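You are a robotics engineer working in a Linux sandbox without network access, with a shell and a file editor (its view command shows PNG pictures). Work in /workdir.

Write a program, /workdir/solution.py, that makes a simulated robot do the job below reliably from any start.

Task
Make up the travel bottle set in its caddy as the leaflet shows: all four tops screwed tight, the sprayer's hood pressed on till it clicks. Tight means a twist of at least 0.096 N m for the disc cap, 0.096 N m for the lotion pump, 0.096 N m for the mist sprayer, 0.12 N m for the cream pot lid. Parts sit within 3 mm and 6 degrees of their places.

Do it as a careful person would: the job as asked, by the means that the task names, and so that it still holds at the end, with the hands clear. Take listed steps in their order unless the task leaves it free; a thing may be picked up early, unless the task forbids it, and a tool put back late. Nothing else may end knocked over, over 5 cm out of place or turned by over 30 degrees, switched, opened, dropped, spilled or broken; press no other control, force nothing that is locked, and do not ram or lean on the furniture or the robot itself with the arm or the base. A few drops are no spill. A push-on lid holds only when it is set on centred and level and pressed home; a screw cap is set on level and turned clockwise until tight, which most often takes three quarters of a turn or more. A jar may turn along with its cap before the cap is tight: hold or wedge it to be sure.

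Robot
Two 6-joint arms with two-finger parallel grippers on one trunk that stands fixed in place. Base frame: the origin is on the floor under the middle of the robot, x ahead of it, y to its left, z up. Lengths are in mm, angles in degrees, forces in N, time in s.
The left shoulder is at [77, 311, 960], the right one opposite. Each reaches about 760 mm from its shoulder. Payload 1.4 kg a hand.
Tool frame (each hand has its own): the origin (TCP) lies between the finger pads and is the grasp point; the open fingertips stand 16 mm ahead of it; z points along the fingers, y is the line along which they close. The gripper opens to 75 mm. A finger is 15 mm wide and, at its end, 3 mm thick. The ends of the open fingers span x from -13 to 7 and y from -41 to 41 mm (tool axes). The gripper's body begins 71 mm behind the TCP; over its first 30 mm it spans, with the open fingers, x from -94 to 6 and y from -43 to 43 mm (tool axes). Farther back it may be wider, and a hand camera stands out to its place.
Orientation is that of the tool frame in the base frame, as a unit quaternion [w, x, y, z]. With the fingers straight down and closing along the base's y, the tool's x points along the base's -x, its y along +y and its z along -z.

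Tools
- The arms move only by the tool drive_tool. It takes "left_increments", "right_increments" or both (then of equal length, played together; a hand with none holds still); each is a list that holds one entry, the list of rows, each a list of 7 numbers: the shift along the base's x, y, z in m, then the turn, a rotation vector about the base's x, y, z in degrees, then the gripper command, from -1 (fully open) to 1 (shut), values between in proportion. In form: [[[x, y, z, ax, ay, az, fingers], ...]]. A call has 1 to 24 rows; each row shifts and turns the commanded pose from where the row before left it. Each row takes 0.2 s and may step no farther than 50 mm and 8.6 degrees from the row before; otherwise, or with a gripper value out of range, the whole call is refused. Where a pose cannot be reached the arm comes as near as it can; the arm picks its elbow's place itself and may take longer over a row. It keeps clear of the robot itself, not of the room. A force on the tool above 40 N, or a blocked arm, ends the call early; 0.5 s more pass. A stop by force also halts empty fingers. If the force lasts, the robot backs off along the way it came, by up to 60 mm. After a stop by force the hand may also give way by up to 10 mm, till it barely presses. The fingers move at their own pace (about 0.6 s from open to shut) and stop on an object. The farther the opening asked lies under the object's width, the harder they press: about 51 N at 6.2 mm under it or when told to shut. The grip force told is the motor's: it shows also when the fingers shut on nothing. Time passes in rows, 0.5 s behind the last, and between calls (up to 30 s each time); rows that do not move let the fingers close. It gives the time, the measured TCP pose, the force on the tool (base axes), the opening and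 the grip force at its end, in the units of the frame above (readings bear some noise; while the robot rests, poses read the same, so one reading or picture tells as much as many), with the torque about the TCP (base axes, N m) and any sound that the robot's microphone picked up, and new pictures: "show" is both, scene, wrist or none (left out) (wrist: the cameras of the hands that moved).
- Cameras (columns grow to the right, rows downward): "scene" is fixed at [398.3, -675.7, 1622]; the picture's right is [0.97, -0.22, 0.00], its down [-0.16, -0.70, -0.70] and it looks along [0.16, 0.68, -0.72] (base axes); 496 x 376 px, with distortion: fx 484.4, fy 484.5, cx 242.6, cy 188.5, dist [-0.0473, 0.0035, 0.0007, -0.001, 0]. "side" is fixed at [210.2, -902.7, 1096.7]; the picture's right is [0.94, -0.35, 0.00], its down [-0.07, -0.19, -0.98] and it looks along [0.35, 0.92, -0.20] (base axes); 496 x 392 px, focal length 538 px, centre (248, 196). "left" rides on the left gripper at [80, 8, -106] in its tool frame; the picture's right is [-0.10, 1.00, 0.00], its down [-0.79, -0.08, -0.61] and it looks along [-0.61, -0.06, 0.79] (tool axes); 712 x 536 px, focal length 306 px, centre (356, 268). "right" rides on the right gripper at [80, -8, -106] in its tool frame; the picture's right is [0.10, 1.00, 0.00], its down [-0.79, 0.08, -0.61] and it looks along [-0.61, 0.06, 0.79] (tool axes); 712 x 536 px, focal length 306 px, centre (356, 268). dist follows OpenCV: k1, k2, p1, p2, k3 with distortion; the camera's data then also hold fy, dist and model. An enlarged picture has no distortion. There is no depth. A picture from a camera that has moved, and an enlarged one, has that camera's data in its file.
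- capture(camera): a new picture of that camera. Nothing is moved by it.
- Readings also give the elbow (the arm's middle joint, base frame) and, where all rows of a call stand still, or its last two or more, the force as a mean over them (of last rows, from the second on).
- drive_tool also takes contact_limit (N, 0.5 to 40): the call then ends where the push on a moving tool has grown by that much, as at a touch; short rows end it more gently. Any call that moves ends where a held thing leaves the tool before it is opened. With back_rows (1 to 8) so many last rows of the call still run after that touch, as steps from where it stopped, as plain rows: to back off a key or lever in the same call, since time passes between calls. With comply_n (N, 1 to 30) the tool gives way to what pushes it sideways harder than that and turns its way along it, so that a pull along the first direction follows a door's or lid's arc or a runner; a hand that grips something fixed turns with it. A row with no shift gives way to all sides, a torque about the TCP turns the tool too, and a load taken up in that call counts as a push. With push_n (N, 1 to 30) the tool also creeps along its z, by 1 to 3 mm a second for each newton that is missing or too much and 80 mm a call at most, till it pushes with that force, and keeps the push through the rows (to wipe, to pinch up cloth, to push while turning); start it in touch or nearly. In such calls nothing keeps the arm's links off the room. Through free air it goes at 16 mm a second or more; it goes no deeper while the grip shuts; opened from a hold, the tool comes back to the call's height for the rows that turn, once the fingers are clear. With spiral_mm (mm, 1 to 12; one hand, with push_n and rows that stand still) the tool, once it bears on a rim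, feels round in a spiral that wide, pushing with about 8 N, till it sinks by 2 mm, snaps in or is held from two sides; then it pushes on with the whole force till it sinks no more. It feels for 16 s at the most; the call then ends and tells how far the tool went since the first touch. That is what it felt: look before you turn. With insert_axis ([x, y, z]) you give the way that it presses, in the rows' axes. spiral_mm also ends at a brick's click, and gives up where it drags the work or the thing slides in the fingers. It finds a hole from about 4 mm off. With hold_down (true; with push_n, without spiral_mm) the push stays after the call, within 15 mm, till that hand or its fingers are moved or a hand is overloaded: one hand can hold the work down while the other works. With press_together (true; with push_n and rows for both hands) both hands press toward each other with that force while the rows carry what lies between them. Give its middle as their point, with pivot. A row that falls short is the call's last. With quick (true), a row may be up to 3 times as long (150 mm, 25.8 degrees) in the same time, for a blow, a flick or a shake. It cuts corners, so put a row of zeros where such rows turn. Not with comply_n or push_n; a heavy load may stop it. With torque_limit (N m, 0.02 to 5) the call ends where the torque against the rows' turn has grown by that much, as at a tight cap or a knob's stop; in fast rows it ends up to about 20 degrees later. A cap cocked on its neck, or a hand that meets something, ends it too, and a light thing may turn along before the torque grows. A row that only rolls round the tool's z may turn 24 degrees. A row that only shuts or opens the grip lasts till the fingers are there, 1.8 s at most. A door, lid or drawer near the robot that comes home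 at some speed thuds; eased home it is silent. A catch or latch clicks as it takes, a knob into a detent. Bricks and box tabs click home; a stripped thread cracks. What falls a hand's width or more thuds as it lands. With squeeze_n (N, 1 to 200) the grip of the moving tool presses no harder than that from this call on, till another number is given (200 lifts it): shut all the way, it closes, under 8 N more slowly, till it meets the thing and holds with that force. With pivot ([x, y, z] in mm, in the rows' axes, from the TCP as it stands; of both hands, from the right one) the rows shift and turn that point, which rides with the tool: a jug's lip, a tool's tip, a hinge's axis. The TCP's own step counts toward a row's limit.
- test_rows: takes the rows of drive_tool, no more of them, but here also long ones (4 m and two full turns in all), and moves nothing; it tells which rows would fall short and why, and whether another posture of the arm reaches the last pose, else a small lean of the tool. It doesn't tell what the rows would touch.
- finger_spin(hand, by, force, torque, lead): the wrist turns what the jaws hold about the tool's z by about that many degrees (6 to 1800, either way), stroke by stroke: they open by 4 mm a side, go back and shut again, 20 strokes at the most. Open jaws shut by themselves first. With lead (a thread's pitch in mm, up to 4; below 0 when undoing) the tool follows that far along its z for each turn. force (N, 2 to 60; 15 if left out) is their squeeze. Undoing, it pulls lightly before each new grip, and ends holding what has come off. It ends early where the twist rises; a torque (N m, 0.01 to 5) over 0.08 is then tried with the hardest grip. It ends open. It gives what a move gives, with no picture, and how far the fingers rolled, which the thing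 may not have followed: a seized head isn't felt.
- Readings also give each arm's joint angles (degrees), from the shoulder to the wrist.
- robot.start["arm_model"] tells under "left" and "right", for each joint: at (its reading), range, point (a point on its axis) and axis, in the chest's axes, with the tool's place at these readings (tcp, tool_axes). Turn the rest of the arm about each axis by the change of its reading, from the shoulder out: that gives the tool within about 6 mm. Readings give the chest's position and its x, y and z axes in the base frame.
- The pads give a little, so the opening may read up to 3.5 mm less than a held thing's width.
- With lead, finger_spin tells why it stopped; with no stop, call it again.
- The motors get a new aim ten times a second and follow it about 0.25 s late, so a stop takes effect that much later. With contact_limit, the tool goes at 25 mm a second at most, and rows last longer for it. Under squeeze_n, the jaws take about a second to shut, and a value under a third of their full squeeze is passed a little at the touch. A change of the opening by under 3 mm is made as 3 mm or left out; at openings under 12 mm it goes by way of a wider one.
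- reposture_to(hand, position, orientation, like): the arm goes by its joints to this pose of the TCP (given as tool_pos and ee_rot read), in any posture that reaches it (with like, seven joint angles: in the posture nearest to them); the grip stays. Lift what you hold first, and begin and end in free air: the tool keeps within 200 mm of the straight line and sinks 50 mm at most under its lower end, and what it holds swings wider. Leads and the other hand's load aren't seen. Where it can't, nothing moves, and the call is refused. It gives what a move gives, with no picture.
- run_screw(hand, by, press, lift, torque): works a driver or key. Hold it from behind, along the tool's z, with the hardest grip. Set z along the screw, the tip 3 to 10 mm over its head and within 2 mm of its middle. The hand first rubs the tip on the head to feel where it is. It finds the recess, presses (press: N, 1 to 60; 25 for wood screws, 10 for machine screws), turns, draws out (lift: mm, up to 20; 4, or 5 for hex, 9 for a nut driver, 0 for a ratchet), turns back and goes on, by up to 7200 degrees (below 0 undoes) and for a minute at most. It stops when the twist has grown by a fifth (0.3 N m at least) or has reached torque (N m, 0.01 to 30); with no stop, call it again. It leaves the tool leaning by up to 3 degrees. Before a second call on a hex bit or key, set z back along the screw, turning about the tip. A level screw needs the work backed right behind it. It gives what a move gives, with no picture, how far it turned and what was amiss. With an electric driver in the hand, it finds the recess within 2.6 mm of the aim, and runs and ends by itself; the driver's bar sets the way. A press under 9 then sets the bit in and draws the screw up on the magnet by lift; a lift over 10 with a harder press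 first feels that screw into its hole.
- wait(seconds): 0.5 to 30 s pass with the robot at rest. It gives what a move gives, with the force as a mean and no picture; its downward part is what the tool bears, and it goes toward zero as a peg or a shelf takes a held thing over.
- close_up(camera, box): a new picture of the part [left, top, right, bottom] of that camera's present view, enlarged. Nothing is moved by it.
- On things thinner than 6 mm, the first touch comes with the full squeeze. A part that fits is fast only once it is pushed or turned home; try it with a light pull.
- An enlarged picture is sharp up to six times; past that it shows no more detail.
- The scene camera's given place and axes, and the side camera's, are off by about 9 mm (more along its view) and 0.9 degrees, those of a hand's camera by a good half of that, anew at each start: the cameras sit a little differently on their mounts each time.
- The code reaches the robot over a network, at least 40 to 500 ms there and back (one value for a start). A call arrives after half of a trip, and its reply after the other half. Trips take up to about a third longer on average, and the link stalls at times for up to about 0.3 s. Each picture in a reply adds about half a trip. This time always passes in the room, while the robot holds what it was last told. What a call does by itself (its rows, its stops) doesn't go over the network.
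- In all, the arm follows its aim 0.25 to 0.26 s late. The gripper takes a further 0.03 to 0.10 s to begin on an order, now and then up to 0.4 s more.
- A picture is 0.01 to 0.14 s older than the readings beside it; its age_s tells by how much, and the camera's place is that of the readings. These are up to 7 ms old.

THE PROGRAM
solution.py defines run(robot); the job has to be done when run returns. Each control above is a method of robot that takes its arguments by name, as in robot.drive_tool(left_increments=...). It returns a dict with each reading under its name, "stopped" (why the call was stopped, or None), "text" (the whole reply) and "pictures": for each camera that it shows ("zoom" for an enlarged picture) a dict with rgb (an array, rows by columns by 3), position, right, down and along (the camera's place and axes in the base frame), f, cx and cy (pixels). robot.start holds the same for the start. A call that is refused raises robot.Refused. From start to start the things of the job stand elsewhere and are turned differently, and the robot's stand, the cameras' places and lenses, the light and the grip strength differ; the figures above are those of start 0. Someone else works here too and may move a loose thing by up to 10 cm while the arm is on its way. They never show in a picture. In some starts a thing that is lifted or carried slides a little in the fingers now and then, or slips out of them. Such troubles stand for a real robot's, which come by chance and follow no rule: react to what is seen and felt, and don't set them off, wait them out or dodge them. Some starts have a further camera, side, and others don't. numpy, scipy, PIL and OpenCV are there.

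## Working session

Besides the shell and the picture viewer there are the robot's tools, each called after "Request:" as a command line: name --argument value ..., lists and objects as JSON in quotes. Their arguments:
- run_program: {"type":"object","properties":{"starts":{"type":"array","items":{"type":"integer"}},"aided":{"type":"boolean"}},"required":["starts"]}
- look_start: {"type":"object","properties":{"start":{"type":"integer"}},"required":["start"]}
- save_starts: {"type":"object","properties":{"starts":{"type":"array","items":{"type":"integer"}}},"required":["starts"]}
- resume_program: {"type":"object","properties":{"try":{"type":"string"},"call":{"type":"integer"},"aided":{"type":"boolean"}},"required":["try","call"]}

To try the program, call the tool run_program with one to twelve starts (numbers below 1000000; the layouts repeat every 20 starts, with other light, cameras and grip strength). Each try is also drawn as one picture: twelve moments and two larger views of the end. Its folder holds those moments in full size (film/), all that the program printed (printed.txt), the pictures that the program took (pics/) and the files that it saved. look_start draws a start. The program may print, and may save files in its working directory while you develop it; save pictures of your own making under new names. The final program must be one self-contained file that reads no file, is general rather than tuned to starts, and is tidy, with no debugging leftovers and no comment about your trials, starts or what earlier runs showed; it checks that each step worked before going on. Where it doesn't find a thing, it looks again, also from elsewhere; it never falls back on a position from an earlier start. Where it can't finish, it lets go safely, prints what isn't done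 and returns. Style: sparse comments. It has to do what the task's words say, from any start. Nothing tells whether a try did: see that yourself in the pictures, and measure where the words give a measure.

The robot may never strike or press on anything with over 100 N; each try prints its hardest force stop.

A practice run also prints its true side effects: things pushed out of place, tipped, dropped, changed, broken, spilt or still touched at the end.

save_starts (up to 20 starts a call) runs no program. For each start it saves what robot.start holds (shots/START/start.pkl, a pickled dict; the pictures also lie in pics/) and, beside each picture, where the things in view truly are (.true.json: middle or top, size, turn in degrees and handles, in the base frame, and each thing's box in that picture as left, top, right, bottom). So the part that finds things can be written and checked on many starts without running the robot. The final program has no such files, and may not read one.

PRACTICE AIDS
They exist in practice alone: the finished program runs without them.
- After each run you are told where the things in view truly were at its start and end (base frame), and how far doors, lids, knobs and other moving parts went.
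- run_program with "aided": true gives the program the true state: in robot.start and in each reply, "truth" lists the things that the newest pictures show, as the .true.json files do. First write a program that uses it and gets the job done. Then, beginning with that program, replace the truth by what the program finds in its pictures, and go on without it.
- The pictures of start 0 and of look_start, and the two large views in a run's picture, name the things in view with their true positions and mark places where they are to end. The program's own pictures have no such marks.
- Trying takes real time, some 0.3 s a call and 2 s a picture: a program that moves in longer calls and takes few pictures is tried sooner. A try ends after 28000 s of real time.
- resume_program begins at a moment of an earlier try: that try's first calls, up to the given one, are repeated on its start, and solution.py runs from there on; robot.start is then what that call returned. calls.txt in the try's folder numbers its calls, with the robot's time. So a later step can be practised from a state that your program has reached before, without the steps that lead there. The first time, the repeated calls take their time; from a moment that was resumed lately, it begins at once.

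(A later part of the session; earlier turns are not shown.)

View /workdir/runs/008_start0/film.png

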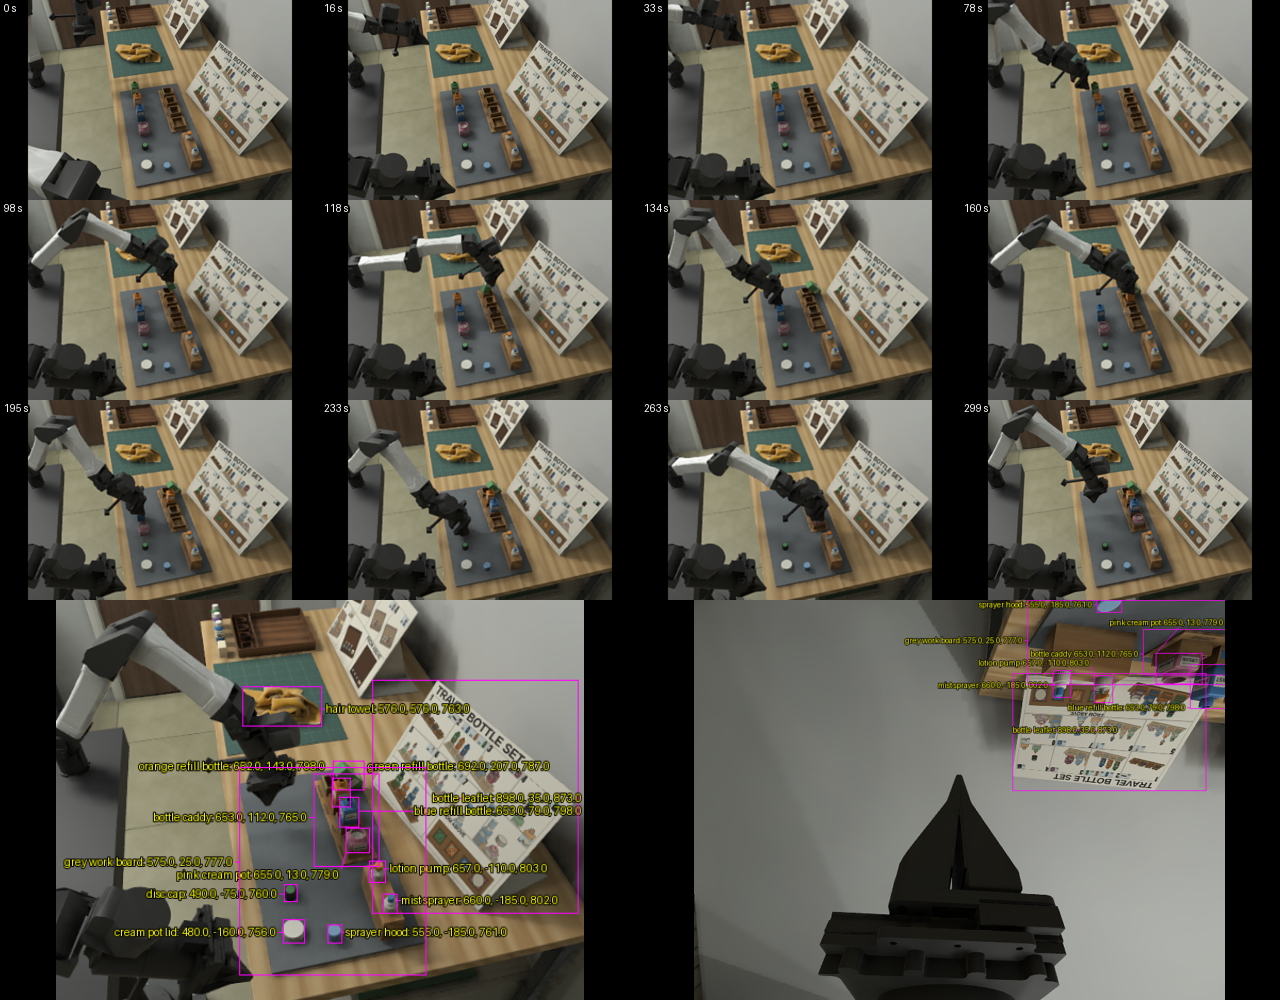

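```bash
cd /workdir && wc -l src/*.py tools/*.py && cat src/a_geo.py src/b_models.py
```

```text
  215 src/a_geo.py
  144 src/b_models.py
  366 src/c_vision.py
  158 src/d_arm.py
  126 src/e_scene.py
   82 src/f_motion.py
   33 tools/base0.py
   92 tools/boot.py
   22 tools/cols.py
   46 tools/dev.py
   45 tools/dims.py
    7 tools/dims2.py
    6 tools/draw.py
   49 tools/errm.py
   20 tools/fik.py
   27 tools/fing0.py
   35 tools/fing1.py
   29 tools/fit0.py
   22 tools/fit6.py
   34 tools/kin.py
   14 tools/mont.py
   50 tools/shapes_p.py
    7 tools/showdims.py
   30 tools/t_boot.py
   32 tools/x1.py
 1691 total
"""Makes up the travel bottle set: bottles and pot into the caddy, then the tops and the hood.

The hand cameras are fitted to the edges of the board and of the things on it. That places the
things, shows how a held thing sits in the fingers, and teaches each arm where it truly is.
Lengths are in mm and angles in degrees; poses are 4 x 4 matrices in the base frame.
"""
from functools import cache

import cv2
import numpy as np
from scipy.spatial import ConvexHull
from scipy.spatial.transform import Rotation

UP = np.array([0.0, 0.0, 1.0])


class Trouble(Exception):
    """A step that has not worked."""


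# ---------------------------------------------------------------- poses

def rot(vector):
    return Rotation.from_rotvec(np.array(vector, float), degrees=True).as_matrix()


def rotvec(R):
    return Rotation.from_matrix(R).as_rotvec(degrees=True)


def pose(place=(0, 0, 0), R=None):
    T = np.eye(4)
    T[:3, 3] = place
    if R is not None:
        T[:3, :3] = R
    return T


def upright(place, yaw=0.0):
    return pose(place, rot(UP * yaw))


def inv(T):
    return pose(-T[:3, :3].T @ T[:3, 3], T[:3, :3].T)


def apply(T, points):
    return np.asarray(points, float) @ T[:3, :3].T + T[:3, 3]


def nudged(T, d):
    """T shifted by d[:3] and turned about its own origin by d[3:]."""
    return pose(T[:3, 3] + d[:3], rot(d[3:]) @ T[:3, :3])


def gap(A, B):
    """The nudge that takes B to A."""
    return np.r_[A[:3, 3] - B[:3, 3], rotvec(A[:3, :3] @ B[:3, :3].T)]


def shifted(T, shift):
    return pose(T[:3, 3] + shift, T[:3, :3])


def turn_about(point, vector):
    R = rot(vector)
    return pose(point - R @ point, R)


def between(A, B, step=20.0, turn=5.0):
    """Even steps from A to B, without A."""
    d = gap(B, A)
    n = int(np.ceil(max(norm(d[:3]) / step, norm(d[3:]) / turn, 0.5)))
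    return [nudged(A, d * (k + 1) / n) for k in range(n)]


def yaw_of(T):
    return np.degrees(np.arctan2(T[1, 0] - T[0, 1], T[0, 0] + T[1, 1]))


def lean_of(T):
    return np.degrees(np.arccos(np.clip(T[2, 2], -1, 1)))


def wrap(angle, period=360.0):
    return (angle + period / 2) % period - period / 2


def unit(v):
    return v / np.maximum(np.linalg.norm(v, axis=-1, keepdims=True), 1e-9)


def norm(v):
    return float(np.linalg.norm(v))


def grid(*axes):
    return np.stack(np.meshgrid(*axes, indexing='ij'), -1).reshape(-1, len(axes)).astype(float)


# ---------------------------------------------------------------- shapes

class Solid:
    """A convex lump with the name of its colour."""

    def __init__(self, corners, colour):
        self.corners = np.array(corners, float)
        hull = ConvexHull(self.corners)
        self.planes = hull.equations[np.unique(hull.equations.round(3), axis=0, return_index=True)[1]]
        self.faces, self.normals = self.corners[hull.simplices], hull.equations[:, :3]
        self.middle = self.corners.mean(0)
        self.radius = np.linalg.norm(self.corners - self.middle, axis=1).max()
        self.colour = colour

    def distance(self, points):
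        return (points @ self.planes[:, :3].T + self.planes[:, 3]).max(-1)

    def skin(self, spacing):
        """Points spread over the surface, and their normals."""
        a, b, c = self.faces.transpose(1, 0, 2)
        areas = np.cumsum(np.linalg.norm(np.cross(b - a, c - a), axis=1) / 2)
        k = np.arange(max(6, int(areas[-1] / spacing ** 2))) + 0.5
        face = np.searchsorted(areas, k / len(k) * areas[-1])
        s, t = np.sqrt(k * 0.7548777 % 1)[:, None], (k * 0.5698403 % 1)[:, None]
        return a[face] * (1 - s) + b[face] * s * (1 - t) + c[face] * s * t, self.normals[face]


class Shape:
    """Solids, and points on the edges that a camera can see of them.

    An edge point is: place, tangent, radius of its rounding (signed, for the side), the
    direction in which it faces, the least cosine with that direction, and a weight.
    """

    def __init__(self, step=2.5):
        self.step, self.solids, self.edges = step, [], np.zeros((0, 12))

    def points(self, P, T, radius=0.0, facing=(0, 0, 0), cosine=-1.0, weight=1.0):
        rows = np.zeros((len(P), 12))
        rows[:, :3], rows[:, 3:6], rows[:, 6] = P, unit(np.asarray(T, float)), radius
        rows[:, 7:10], rows[:, 10], rows[:, 11] = facing, cosine, weight
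        self.edges = np.vstack([self.edges, rows])

    def line(self, a, b, step=None, **options):
        a, b = np.array(a, float), np.array(b, float)
        n = max(2, int(norm(b - a) / (step or self.step)))
        self.points(a + np.outer((np.arange(n) + 0.5) / n, b - a), b - a, **options)

    def loop(self, corners, **options):
        for a, b in zip(corners, np.roll(corners, -1, axis=0)):
            self.line(a, b, **options)

    def ring(self, r, z, **options):
        a = np.linspace(0, 2 * np.pi, max(16, int(4 * np.pi * r / self.step)), endpoint=False)
        self.points(np.c_[r * np.cos(a), r * np.sin(a), z + 0 * a], np.c_[-np.sin(a), np.cos(a), 0 * a], **options)

    def drum(self, r, z0, z1, colour, outline=True):
        a = np.linspace(0, 2 * np.pi, 16, endpoint=False)
        self.solids.append(Solid([(r * np.cos(t), r * np.sin(t), z) for t in a for z in (z0, z1)], colour))
        for side in (r, -r) if outline else ():
            self.line((0, 0, z0 + 0.5), (0, 0, z1 - 0.5), step=self.step / 2, radius=side)

    def block(self, low, high, colour, rounding=0.0, outline=True):
        low, high = np.array(low, float), np.array(high, float)
        middle, half, axes = (low + high) / 2, (high - low) / 2 - rounding, np.eye(3)
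        signs = grid((-1, 1), (-1, 1), (-1, 1))
        self.solids.append(Solid([middle + s * (half + rounding * e) for s in signs for e in axes], colour))
        for k in range(3) if outline else ():
            for i, j in grid((-1, 1), (-1, 1)):
                out = i * axes[k - 1] + j * axes[k - 2]
                a, b = middle + (out - axes[k]) * half, middle + (out + axes[k]) * half
                if rounding:
                    for side in (rounding, -rounding):
                        self.line(a, b, radius=side, facing=unit(out), cosine=0.7)
                else:
                    self.line(a, b)

    def label(self, middle, facing, half_width, half_height, colour):
        middle, facing = np.array(middle, float), np.array(facing, float)
        side = np.cross(UP, facing) * half_width
        corners = np.array([middle + i * side + j * half_height * UP for i, j in ((-1, -1), (1, -1), (1, 1), (-1, 1))])
        self.loop(corners, facing=facing, cosine=0.25)
        self.solids.append(Solid(np.vstack([corners, corners - 0.1 * facing]), colour))

    def finish(self, spacing):
        """Spreads coloured spots over the outside."""
        skins = [s.skin(spacing) for s in self.solids]
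        P, N = (np.vstack([skin[k] for skin in skins]) for k in (0, 1))
        colours = np.concatenate([[list(COLOURS).index(s.colour)] * len(skin[0]) for s, skin in zip(self.solids, skins)])
        outside = np.all([s.distance(P + 0.05 * N) > 0 for s in self.solids], axis=0)
        outside &= np.all([s.distance(P + 0.15 * N) > 0 for s in self.solids], axis=0)
        self.spots, self.normals, self.colours = P[outside], N[outside], colours[outside]
        self.corners = np.vstack([s.corners for s in self.solids])
        self.middle = (self.corners.min(0) + self.corners.max(0)) / 2
        return self


def hidden(eye, points, placed_solids, shrink=0.45):
    """Which of the points lie behind one of the solids, given as (pose, solid)."""
    out = np.zeros(len(points), bool)
    rays = points - eye
    length2 = (rays ** 2).sum(1)
    for T, solid in placed_solids:
        to_middle = apply(T, solid.middle) - eye
        t = np.clip(rays @ to_middle / length2, 0, 1)
        miss2 = ((rays * t[:, None] - to_middle) ** 2).sum(1)
        near = np.flatnonzero((miss2 < (solid.radius - min(shrink, 0)) ** 2) & ~out)
        if len(near):
            normals = solid.planes[:, :3] @ T[:3, :3].T
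            outside = normals @ (eye - T[:3, 3]) + solid.planes[:, 3] + shrink
            rate = rays[near] @ normals.T
            cross = -outside / np.where(np.abs(rate) < 1e-9, 1e-9, rate)
            enter = np.where(rate < 0, cross, 0).max(1)
            out[near] = np.maximum(enter, 0) < np.where(rate >= 0, cross, 1).min(1).clip(None, 1)
    return out


# ---------------------------------------------------------------- the things; each stands on its origin

# Against the board: log red/green, log blue/green, log brightness; spread of hue and of brightness.
COLOURS = {
    'grey': (0.0, 0.0, -0.05, 0.035, 0.18), 'table': (0.21, -0.35, 0.3, 0.05, 0.25),
    'wood': (0.32, -0.47, -0.3, 0.06, 0.4), 'green': (-0.42, -0.47, -0.2, 0.07, 0.4),
    'orange': (0.5, -0.76, -0.1, 0.07, 0.4), 'blue': (-0.45, 0.31, -0.15, 0.06, 0.4),
    'pink': (0.42, 0.09, 0.0, 0.06, 0.4), 'sky': (-0.2, 0.14, 0.1, 0.04, 0.35),
    'white': (0.05, -0.1, 0.42, 0.04, 0.3), 'black': (0.0, -0.02, -1.15, 0.06, 0.3),
    'finger': (0.07, -0.13, -0.9, 0.07, 0.3),
}
BOARD = (150.0, 260.0, 8.0)
BLOCK_HEIGHT = 65.4
CADDY_FLOOR = 6.0
POCKETS = {'green': (96.0, 22.9, 33.8), 'orange': (32.0, 22.9, 33.8), 'blue': (-32.0, 22.9, 33.8),
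           'pot': (-98.0, 26.9, 25.8)}
TUBE = 60.0


def square(x, y, half, z):
    return [(x + i * half, y + j * half, z) for i, j in ((-1, -1), (1, -1), (1, 1), (-1, 1))]


def board_shape():
    s = Shape(6.0)
    s.block((-BOARD[0], -BOARD[1], -BOARD[2]), (BOARD[0], BOARD[1], 0), 'grey', 3.85)
    return s.finish(25)


def block_shape():
    s = Shape(3.5)
    s.block((-19.9, -67.4, 0), (19.9, 67.4, BLOCK_HEIGHT), 'wood')
    return s.finish(10)


def caddy_shape():
    s = Shape(3.0)
    s.block((-40, -135, 0), (40, 135, CADDY_FLOOR), 'wood', 1.5)
    for name, (y, half, top) in POCKETS.items():
        s.loop(square(0, y, half, top))
        s.loop(square(0, y, half - 3.2, top), weight=0.5)
        for low, high in zip(square(0, y, half, CADDY_FLOOR), square(0, y, half, top)):
            s.line(low, high)
        outer, inner = square(0, y, half, CADDY_FLOOR), square(0, y, half - 4, CADDY_FLOOR)
        for k in range(4):
            foot = np.array([outer[k - 1], outer[k], inner[k - 1], inner[k]])
            s.solids.append(Solid(np.vstack([foot, foot + (top - CADDY_FLOOR) * UP]), 'wood'))
        if name != 'pot':
            s.label((-half - 0.12, y, 19.2), (-1, 0, 0), 20, 6, name)
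    return s.finish(9)


def flask_shape(colour, half, shoulder, neck, lip, bore, top, label):
    s = Shape()
    s.block((-half, -half, 0), (half, half, shoulder), colour, 4.3)
    s.drum(neck, shoulder + 1, top - 2, colour)
    s.drum(lip, shoulder, top, colour, outline=False)
    s.ring(lip, top, weight=0.5)
    s.ring(bore, top)
    for facing in np.array([(1, 0, 0), (-1, 0, 0), (0, 1, 0), (0, -1, 0)]):
        s.label(facing * (half + 0.12) + UP * label[0], facing, *label[1:], 'white')
    return s.finish(6)


def bottle_shape(colour):
    return flask_shape(colour, 17.1, 74.5, 8.9, 8.2, 6.4, 88.8, (51.8, 12.6, 9.2))


def pot_shape():
    return flask_shape('pink', 21.05, 39.9, 17.2, 16.5, 15.0, 50.9, (28.7, 15.1, 7.6))


def cup_shape(colour, r, side, top):
    s = Shape()
    s.drum(r, 0, side, colour)
    s.drum(r - 1, side, top, colour, outline=False)
    s.ring(r, 0)
    s.ring(r, side)
    return s


def disc_shape():
    s = Shape()
    s.drum(12.8, 0, 15, 'black')
    s.drum(12.3, 15, 23, 'black')
    s.drum(9.5, 23, 24.4, 'green', outline=False)
    s.ring(12.8, 0)
    s.ring(9.5, 24.4)
    return s.finish(3.5)


def pump_shape():
    s = cup_shape('white', 13.05, 15.7, 16.6)
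    s.drum(3.9, 16.6, 27.8, 'white')
    s.drum(8.47, 27.8, 35.8, 'orange')
    s.ring(8.47, 27.8)
    s.ring(8.47, 35.8)
    s.block((-20, -3, 30), (-7, 3, 36), 'orange', 1.2)
    return s.finish(3.0)


def sprayer_shape():
    s = cup_shape('white', 13.05, 15.7, 16.6)
    s.drum(9.5, 16.6, 24.3, 'white')
    s.drum(5.87, 24.3, 35.8, 'blue')
    s.ring(5.87, 24.3)
    s.ring(5.87, 35.8)
    return s.finish(3.0)


# ---------------------------------------------------------------- the hand, in the tool's frame

@cache
def hand_solids(opening):
    """Fingers and body, as far as the hand's own camera sees them."""
    tip = [(x, y, 15.5) for x in (6.5, -7) for y in (-0.3, 2.2)]
    knee = [(x, y, -11) for x in (6.5, -31) for y in (0, 6.5)]
    root = [(x, y, z) for x, z in ((6.5, -54), (6.5, -63), (-72, -54), (-90, -63)) for y in (2.5, 25)]
    fingers = [Solid((np.array(part) + (0, opening / 2, 0)) * (1, side, 1), 'finger')
               for side in (1, -1) for part in (tip + knee, knee + root)]
    return fingers + [Solid(grid((-94, 7), (-47, 47), (-60, -100)), 'finger')]


@cache
def hand_points(opening, camera):
    """Points all over the hand, for keeping it clear of things."""
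    fingers, body = hand_solids(opening)[:4], hand_solids(opening)[4]
    wrist = Solid(grid((-85, -5), (-40, 40), (-100, -200)), 'finger')
    eye = Solid(camera + grid((-12, 16), (-13, 13), (-16, 12)), 'finger')
    stalk = Solid(np.vstack([camera + grid((-8, 8), (-10, 10), (-25, -8)), grid((-5,), (-10, 10), (-150, -115))]), 'finger')
    spacings = zip(fingers + [body, wrist, eye, stalk], (4, 8, 4, 8, 12, 25, 8, 15))
    return np.vstack([part for solid, spacing in spacings for part in (solid.skin(spacing)[0], solid.corners)])


def finger_shape(opening):
    s = Shape(2.0)
    lines = [((6, 1.97, 14), (6, 6.05, -9), 2), ((6.4, 7.27, -14), (6.4, 20.23, -45), 2),
             ((6, 0.3, 15.3), (6, 1.5, 15.3), 0.15), ((-9.77, -0.58, 13), (-48.2, 1.6, -30), 4)]
    for side in (1, -1):
        for a, b, step in lines if opening > 30 else lines[:3]:
            s.line(*(np.array([a, b]) + (0, opening / 2, 0)) * (1, side, 1), step=step)
    return s
```

```bash
cd /workdir && cat src/c_vision.py
```

```text
# ---------------------------------------------------------------- pictures

class Picture:
    """A pinhole picture. Its camera's pose is kept apart, since that is what gets fitted."""

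    def __init__(self, data, zoom=1.0):
        self.rgb, self.f, self.centre, self.zoom = data['rgb'], data['f'], np.array([data['cx'], data['cy']]), zoom
        if data.get('dist') is not None and np.any(data['dist']):
            K = np.array([[data['f'], 0, data['cx']], [0, data.get('fy', data['f']), data['cy']], [0, 0, 1]])
            square_pixels = K.copy()
            square_pixels[1, 1] = self.f
            self.rgb = cv2.undistort(self.rgb, K, np.array(data['dist'], float), None, square_pixels)
        U, _, V = np.linalg.svd(np.c_[data['right'], data['down'], data['along']])
        self.given = pose(data['position'], U @ V)
        self.size = np.array(self.rgb.shape[1::-1])
        self.smooth = cv2.GaussianBlur(self.rgb.astype('f4'), (0, 0), 0.7)
        logs = np.log(cv2.GaussianBlur(self.smooth, (0, 0), 0.8) + 4)
        self.tones = np.dstack([logs[..., 0] - logs[..., 1], logs[..., 2] - logs[..., 1], logs.mean(2)])
        self.white, self.likeness = None, None

    def project(self, camera, points):
        local = (points - camera[:3, 3]) @ camera[:3, :3]
        depth = np.maximum(local[..., 2:], 1.0)
        return self.centre + self.f * local[..., :2] / depth, local[..., 2]

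    def inside(self, pixels, margin=0):
        return ((pixels > margin) & (pixels < self.size - 1 - margin)).all(-1)

    def index(self, pixels):
        whole = np.clip(pixels, 0, self.size - 1).astype(int)
        return whole[..., 1], whole[..., 0]

    def colours(self):
        """The log likelihood of each colour at each pixel."""
        if self.likeness is None:
            red, blue, bright = cv2.split(self.tones - self.white.astype('f4'))
            layers = []
            for r, b, level, hue_spread, spread in COLOURS.values():
                strength = np.clip((red * r + blue * b) / (r * r + b * b + 1e-6), 0.8, 1.35)
                d2 = ((red - strength * r) ** 2 + (blue - strength * b) ** 2) / hue_spread ** 2
                d2 += ((bright - level) / spread) ** 2
                layers.append(-2.5 * np.log1p(d2 / 4) - 0.5 * np.log(hue_spread * spread / 0.01))
            self.likeness = np.array(layers, 'f4')
        return self.likeness

    def edge_strength(self):
        """The picture's structure tensor, with strong and faint edges brought near each other."""
        gx, gy = (cv2.Sobel(self.smooth, -1, *order, scale=0.125) for order in ((1, 0), (0, 1)))
        tensor = np.dstack([(gx * gx).sum(2), (gx * gy).sum(2), (gy * gy).sum(2)])
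        return cv2.GaussianBlur(tensor / (tensor[..., :1] + tensor[..., 2:] + 60), (0, 0), 1.0)

    def nearest_edges(self, camera, points, tangents, reach):
        """For each point: the likeliest edge across it, the direction across, and how far to trust it."""
        pixels = self.project(camera, points)[0]
        along = unit(self.project(camera, points + 0.1 * tangents)[0] - pixels)
        across = np.c_[-along[:, 1], along[:, 0]]
        s = np.arange(-reach - 1.5, reach + 1.51, 0.5)
        profile = 0
        for shift in (-1.5, 0, 1.5):
            q = (pixels[:, None] + s[None, :, None] * across[:, None] + shift * along[:, None] - 0.5).astype('f4')
            profile = profile + cv2.remap(self.smooth, q[..., 0], q[..., 1], cv2.INTER_LINEAR,
                                          borderMode=cv2.BORDER_REPLICATE) / 3
        slope, s = np.linalg.norm(profile[:, 2:] - profile[:, :-2], axis=2), s[1:-1]
        middle = slope[:, 1:-1]
        peaks = (middle > slope[:, :-2]) & (middle >= slope[:, 2:]) & (middle > 3)
        merit = np.where(peaks, middle / (middle + 15) * np.exp(-(s[1:-1] / reach) ** 2), 0)
        rows, best = np.arange(len(points)), merit.argmax(1) + 1
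        a, b, c = (slope[rows, best + k] for k in (-1, 0, 1))
        found = merit.max(1) > 0
        offset = np.where(found, s[best] + 0.25 * (a - c) / np.minimum(a - 2 * b + c, -1e-6), 0)
        return pixels + offset[:, None] * across, across, np.where(found, b / (b + 10), 0)


def outline(eye, shape, T):
    """The shape's edge points as seen from the eye: places, tangents and weights."""
    E, R = shape.edges, T[:3, :3]
    P, tangents, facing, radius = apply(T, E[:, :3]), E[:, 3:6] @ R.T, E[:, 7:10] @ R.T, E[:, 6]
    view = eye - P
    square_on = view - (view * tangents).sum(1)[:, None] * tangents
    k = np.minimum(np.abs(radius) / np.maximum(np.linalg.norm(square_on, axis=1), 1e-6), 1)[:, None]
    out = np.sign(radius)[:, None] * unit(np.cross(tangents, square_on)) * np.sqrt(1 - k ** 2) + unit(square_on) * k
    seen = np.where(radius != 0, (out * facing).sum(1), (unit(view) * facing).sum(1)) >= E[:, 10]
    return (P + np.abs(radius)[:, None] * out)[seen], tangents[seen], E[seen, 11]


def seek(score, spread, rounds=9, tries=400):
    """The nudge with the best score, by a shrinking cloud of random ones."""
    rng, spread = np.random.default_rng(0), np.array(spread, float)
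    mean, root, best = np.zeros(len(spread)), np.diag(spread), np.zeros(len(spread))
    for _ in range(rounds):
        cloud = np.vstack([best, mean, mean + rng.standard_normal((tries, len(root))) @ root])
        scores = score(cloud)
        elite = cloud[np.argsort(-scores)[:tries // 12]]
        best, mean = elite[0], elite.mean(0)
        root = np.vstack([(elite - mean) * 1.15 / np.sqrt(len(elite)), np.diag(spread) * 0.01])
    return best, scores.max()


def scatter(points, origin, nudges):
    """The points under each of the nudges about the origin."""
    return (points - origin) @ rot(nudges[:, 3:]).transpose(0, 2, 1) + (origin + nudges[:, :3])[:, None]


# ---------------------------------------------------------------- the scene

FIXED = (0.01,) * 6
STANDING = (2, 2, 0.02, 0.02, 0.02, 3)
SEATED = (0.6, 0.6, 0.3, 1, 1, 2)
HELD = (1.5, 1.5, 1.5, 2, 2, 2)


class Thing:
    """A rigid thing. It rides on its parent, a thing or an arm, give or take its slack."""

    def __init__(self, name, shape, period=0):
        self.name, self.shape, self.period = name, shape, period
        self.local, self.parent, self.slack = None, None, STANDING
        self.match, self.support, self.doubt = 0.0, 0, None

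    @property
    def T(self):
        return self.parent.T @ self.local if self.parent else self.local

    @property
    def place(self):
        return self.T[:3, 3]

    def put(self, T, parent=None, slack=STANDING):
        self.local, self.parent, self.slack = inv(parent.T) @ T if parent else T, parent, slack

    def move(self, T):
        self.put(T, self.parent, self.slack)

    def line(self):
        """This thing and all that it rides on."""
        if isinstance(self.parent, Thing):
            return [self] + self.parent.line()
        return [self, self.parent] if self.parent else [self]

    def solids(self):
        T = self.T
        return [(T, solid) for solid in self.shape.solids]


class Eye:
    """A camera that stands still."""

    def __init__(self, name, T, shift, turn):
        self.name, self.T, self.spread = name, T, np.diag(np.square([shift] * 3 + [turn] * 3, dtype=float))
        self.white, self.masks = np.array([-0.04, -0.01, 4.5]), []

    @property
    def camera(self):
        return self.T

    def covariance(self):
        return self.spread

    def learn(self, expected, covariance):
        self.spread = covariance + np.diag(np.square([0.3] * 3 + [0.03] * 3))

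    def solids(self):
        return self.masks


def rim(out, step=12):
    """Points round the board, so far outside its edge."""
    x, y = BOARD[0] + out, BOARD[1] + out
    along_x, along_y = np.arange(-BOARD[0] + 20, BOARD[0] - 19, step), np.arange(-BOARD[1] + 20, BOARD[1] - 19, step)
    z = (-BOARD[2] if out > 0 else 0,)
    return np.vstack([grid((-x, x), along_y, z), grid(along_x, (-y, y), z)])


class View:
    """Pictures from one place, by an eye (an arm or a fixed camera), of the things known so far."""

    def __init__(self, eye, pictures, things):
        self.eye, self.pictures, self.picture, self.all = eye, pictures, pictures[0], things
        self.tensor, self.picture.white = None, eye.white

    def freeze(self):
        """Keeps the view usable after its arm has moved on."""
        eye = Eye(self.eye.name, self.eye.camera, 1, 0.2)
        eye.white, eye.masks, self.eye = self.eye.white, self.eye.solids(), eye
        return self

    @property
    def things(self):
        return [t for t in self.all if t.local is not None]

    def edges(self, things):
        """The edge points of the things that nothing hides, and whose they are."""
        eye = self.eye.camera[:3, 3]
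        parts = [outline(eye, t.shape, t.T) for t in things]
        P, tangents, weights = (np.concatenate([part[k] for part in parts]) for k in range(3))
        owner = np.repeat(np.arange(len(things)), [len(part[0]) for part in parts])
        pixels, depth = self.picture.project(self.eye.camera, P)
        keep = np.flatnonzero(self.picture.inside(pixels, 4) & (depth > 30))
        keep = keep[~hidden(eye, P[keep], self.eye.solids(), -1.2)]
        keep = keep[~hidden(eye, P[keep], [s for t in self.things for s in t.solids()])]
        return P[keep], tangents[keep], weights[keep], owner[keep]

    def paint(self, without=()):
        """The colour (-1: unknown) and the depth that each pixel should have."""
        camera, picture = self.eye.camera, self.picture
        colour = np.full(picture.size[::-1], -1, 'i4')
        depth = np.full(picture.size[::-1], 1e4, 'f4')
        board = self.all[0]
        table = Solid(grid((-BOARD[0] - 35, BOARD[0] + 35), (-BOARD[1] - 35, BOARD[1] + 35), (-9, -8)), 'table')
        solids = [s for t in self.things[1:] if not any(w in t.line() for w in without) for s in t.solids()]
        solids += self.eye.solids()
        ranges = [1e4 if s.radius > 100 else norm(apply(T, s.middle) - camera[:3, 3]) for T, s in solids]
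        order = [(1e4, (board.T, table)), (1e4, board.solids()[0])] + sorted(zip(ranges, solids), key=lambda r: -r[0])
        for far, (T, solid) in order:
            P = apply(T, solid.corners)
            if (picture.project(camera, P)[1] < 20).any():
                P = np.vstack([(P[:, None] * t + P[None] * (1 - t)).reshape(-1, 3) for t in np.linspace(0, 0.5, 10)])
            pixels, z = picture.project(camera, P)
            if (z >= 20).sum() > 3:
                hull = cv2.convexHull(pixels[z >= 20].astype('i4'))
                cv2.fillConvexPoly(colour, hull, list(COLOURS).index(solid.colour))
                cv2.fillConvexPoly(depth, hull, 0.0 if solid.colour == 'finger' else far)
        return colour, depth

    def balance(self):
        """Takes the board's grey as the white point, where enough of it shows."""
        tones = self.picture.tones[self.paint()[0] == 0]
        tones = tones[np.abs(tones[:, :2] - self.eye.white[:2]).sum(1) < 0.3]
        if len(tones) > 1500:
            self.eye.white = np.median(tones, 0)
        self.picture.white, self.picture.likeness = self.eye.white, None

    def evidence(self, thing, most=400):
        """A function that rates poses (places, turns) of the thing by how well they explain the colours.

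        It gives the sum over the spots in view, and the sum that a perfect match would give.
        """
        camera, picture, shape = self.eye.camera, self.picture, thing.shape
        colour, depth = self.paint([thing])
        likeness = picture.colours()
        ground = np.take_along_axis(likeness, np.maximum(colour, 0)[None], 0)[0]
        ground = np.where(colour < 0, np.maximum(likeness.max(0) - 1.5, -4), np.maximum(ground, -4.5))
        ground = np.maximum(ground, likeness[list(COLOURS).index('grey')] - 1)
        gain = np.clip((likeness - ground) / 2.5, -1, 1)
        every = 1 + len(shape.spots) // most
        spots, normals, colours = shape.spots[::every], shape.normals[::every], shape.colours[::every]
        worth = np.where(colours == list(COLOURS).index('white'), 0.3, 1.0)

        def rate(places, turns):
            sums = []
            for k in range(0, len(places), 1500):
                R = turns[k:k + 1500].transpose(0, 2, 1)
                P = spots @ R + places[k:k + 1500, None]
                pixels, z = picture.project(camera, P)
                rays = camera[:3, 3] - P
                far = np.linalg.norm(rays, axis=2)
                v, u = picture.index(pixels)
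                area = np.maximum((normals @ R * rays).sum(2) / far, 0) * worth
                area *= picture.inside(pixels) & (z > 30) & (far < depth[v, u] + 10)
                sums.append(np.c_[(area * gain[colours, v, u]).sum(1), area.sum(1)])
            return np.vstack(sums).T / (worth.sum() / 4)
        return rate

    def edge_merit(self, points, tangents, origin):
        """A function that rates nudges of the points by the edges under them."""
        camera, picture = self.eye.camera, self.picture
        if self.tensor is None:
            self.tensor = picture.edge_strength()
        along = unit(picture.project(camera, points + tangents)[0] - picture.project(camera, points)[0])
        a, b = -along[:, 1], along[:, 0]
        pattern = np.c_[a * a - b * b / 2, 3 * a * b, b * b - a * a / 2]

        def rate(nudges):
            v, u = picture.index(picture.project(camera, scatter(points, origin, nudges))[0])
            return (self.tensor[v, u] * pattern).sum(2).mean(1)
        return rate

    def aim(self):
        """Moves the eye, within its doubt, to where colours and edges suit the scene best."""
        eye, picture, board = self.eye, self.picture, self.all[0]
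        still = [t for t in self.things if eye not in t.line()]
        P, colours = [apply(board.T, rim(out)) for out in (-20, -5, 5, 20)], [0, 0, 1, 1]
        colours = [np.full(len(points), colour) for points, colour in zip(P, colours)]
        P += [apply(t.T, t.shape.spots[::3]) for t in still[1:]]
        P, colours = np.vstack(P), np.concatenate(colours + [t.shape.colours[::3] for t in still[1:]])
        shown = ~hidden(eye.camera[:3, 3], P, [s for t in self.things[1:] for s in t.solids()])
        P, colours, likeness = P[shown], colours[shown], picture.colours()
        suits = np.clip((likeness - likeness.max(0)) / 2.5, -1, 0) + 0.5
        suits[:, self.paint()[1] == 0] = 0
        points, tangents, _, _ = self.edges(still)
        every = 1 + len(points) // 400
        edges = self.edge_merit(points[::every], tangents[::every], eye.T[:3, 3]) if len(points) > 20 else None
        root = np.linalg.cholesky(eye.covariance()).T

        def score(draws):
            pixels, z = picture.project(eye.camera, scatter(P, eye.T[:3, 3], -draws @ root))
            colour = (suits[(colours, *picture.index(pixels))] * (picture.inside(pixels) & (z > 30))).mean(1)
            return 2 * colour + (edges(-draws @ root) if edges else 0) - 0.003 * (draws ** 2).sum(1)
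        d = -seek(score, [1.3] * 6, 14, 700)[0] @ root
        eye.T = inv(shifted(turn_about(eye.T[:3, 3], d[3:]), d[:3])) @ eye.T

    def snap(self, thing, spread):
        """Moves the thing, within the spread, to where colours and edges suit it best."""
        T, spread = thing.T, np.array(spread, float)
        middle = apply(T, thing.shape.middle) if spread[3] > 1 else T[:3, 3]
        P, tangents, _, _ = self.edges([t for t in self.things if thing in t.line()])
        if len(P) < 12:
            return
        every = 1 + len(P) // 300
        colours, edges = self.evidence(thing), self.edge_merit(P[::every], tangents[::every], middle)

        def score(nudges):
            gain = colours(scatter(T[None, :3, 3], middle, nudges)[:, 0], rot(nudges[:, 3:]) @ T[:3, :3])[0]
            return gain + edges(nudges) - 0.01 * ((nudges / spread) ** 2).sum(1)
        d = seek(score, spread)[0]
        thing.move(shifted(turn_about(middle, d[3:]) @ T, d[:3]))

    def fit(self, expected, reaches=(5, 3.5, 2.5, 2, 1.5)):
        """Fits the eye, expected at the given pose, and all things to the edges; gives the eye's covariance."""
        things, eye = self.things, self.eye
        nodes = [eye] + things
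        rides = np.array([[node in t.line() for node in nodes] for t in things], float)
        rides[:, 0] -= 1
        prior = np.diag(np.concatenate([np.ones(6)] + [1 / np.square(t.slack) for t in things]))
        prior[:6, :6] = np.linalg.inv(eye.covariance())
        total = np.r_[gap(eye.T, expected), np.zeros(6 * len(things))]
        for reach in reaches:
            P, tangents, weights, owner = self.edges(things)
            camera, origins, rows = eye.camera, np.array([node.T[:3, 3] for node in nodes]), []
            for picture in self.pictures:
                pixels, depth = picture.project(camera, P)
                k = np.flatnonzero(picture.inside(pixels, 5))
                if not len(k):
                    continue
                width = reach * picture.zoom ** 0.75
                target, across, trust = picture.nearest_edges(camera, P[k], tangents[k], width)
                depthwise = -(across * (pixels[k] - picture.centre)).sum(1) / picture.f
                slope = (np.c_[across, depthwise] * (picture.f / depth[k])[:, None]) @ camera[:3, :3].T
                lever = np.radians(np.cross(P[k, None] - origins, slope[:, None]))
                J = np.concatenate([slope[:, None] + 0 * lever, lever], 2) * rides[owner[k]][:, :, None]
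                noise = 0.6 + (0.25 * picture.f / depth[k]) ** 2
                rows.append((J.reshape(len(k), -1), ((pixels[k] - target) * across).sum(1),
                             trust * weights[k] / noise, np.full(len(k), width), owner[k]))
            if not rows:
                return eye.covariance()
            J, miss, trust, width, whose = (np.concatenate([row[i] for row in rows]) for i in range(5))
            step = np.zeros(len(prior))
            for _ in range(4):
                w = trust / (1 + ((miss + J @ step) * 3.5 / width) ** 2) * (1.5 / reach) ** 2
                H = prior + J.T @ (J * w[:, None])
                step = -np.linalg.solve(H, J.T @ (w * miss) + prior @ total)
            total += step
            locals_ = [nudged(t.T, step[6 * k + 6:6 * k + 12]) for k, t in enumerate(things)]
            locals_ = [inv(t.parent.T) @ T if t.parent else T for t, T in zip(things, locals_)]
            for thing, local in zip(things, locals_):
                thing.local = local
            eye.T = nudged(eye.T, step[:6])
        close = (np.abs(miss + J @ step) < 0.65 * width) & (trust > 0)
        covariance = np.linalg.inv(H)
        for k, thing in enumerate(things):
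            thing.support = int((whose == k).sum())
            thing.match = close[whose == k].mean() if thing.support else 0.0
            thing.doubt = np.sqrt(np.diag(covariance)[6 * k + 6:6 * k + 12])
        return covariance[:6, :6]
```

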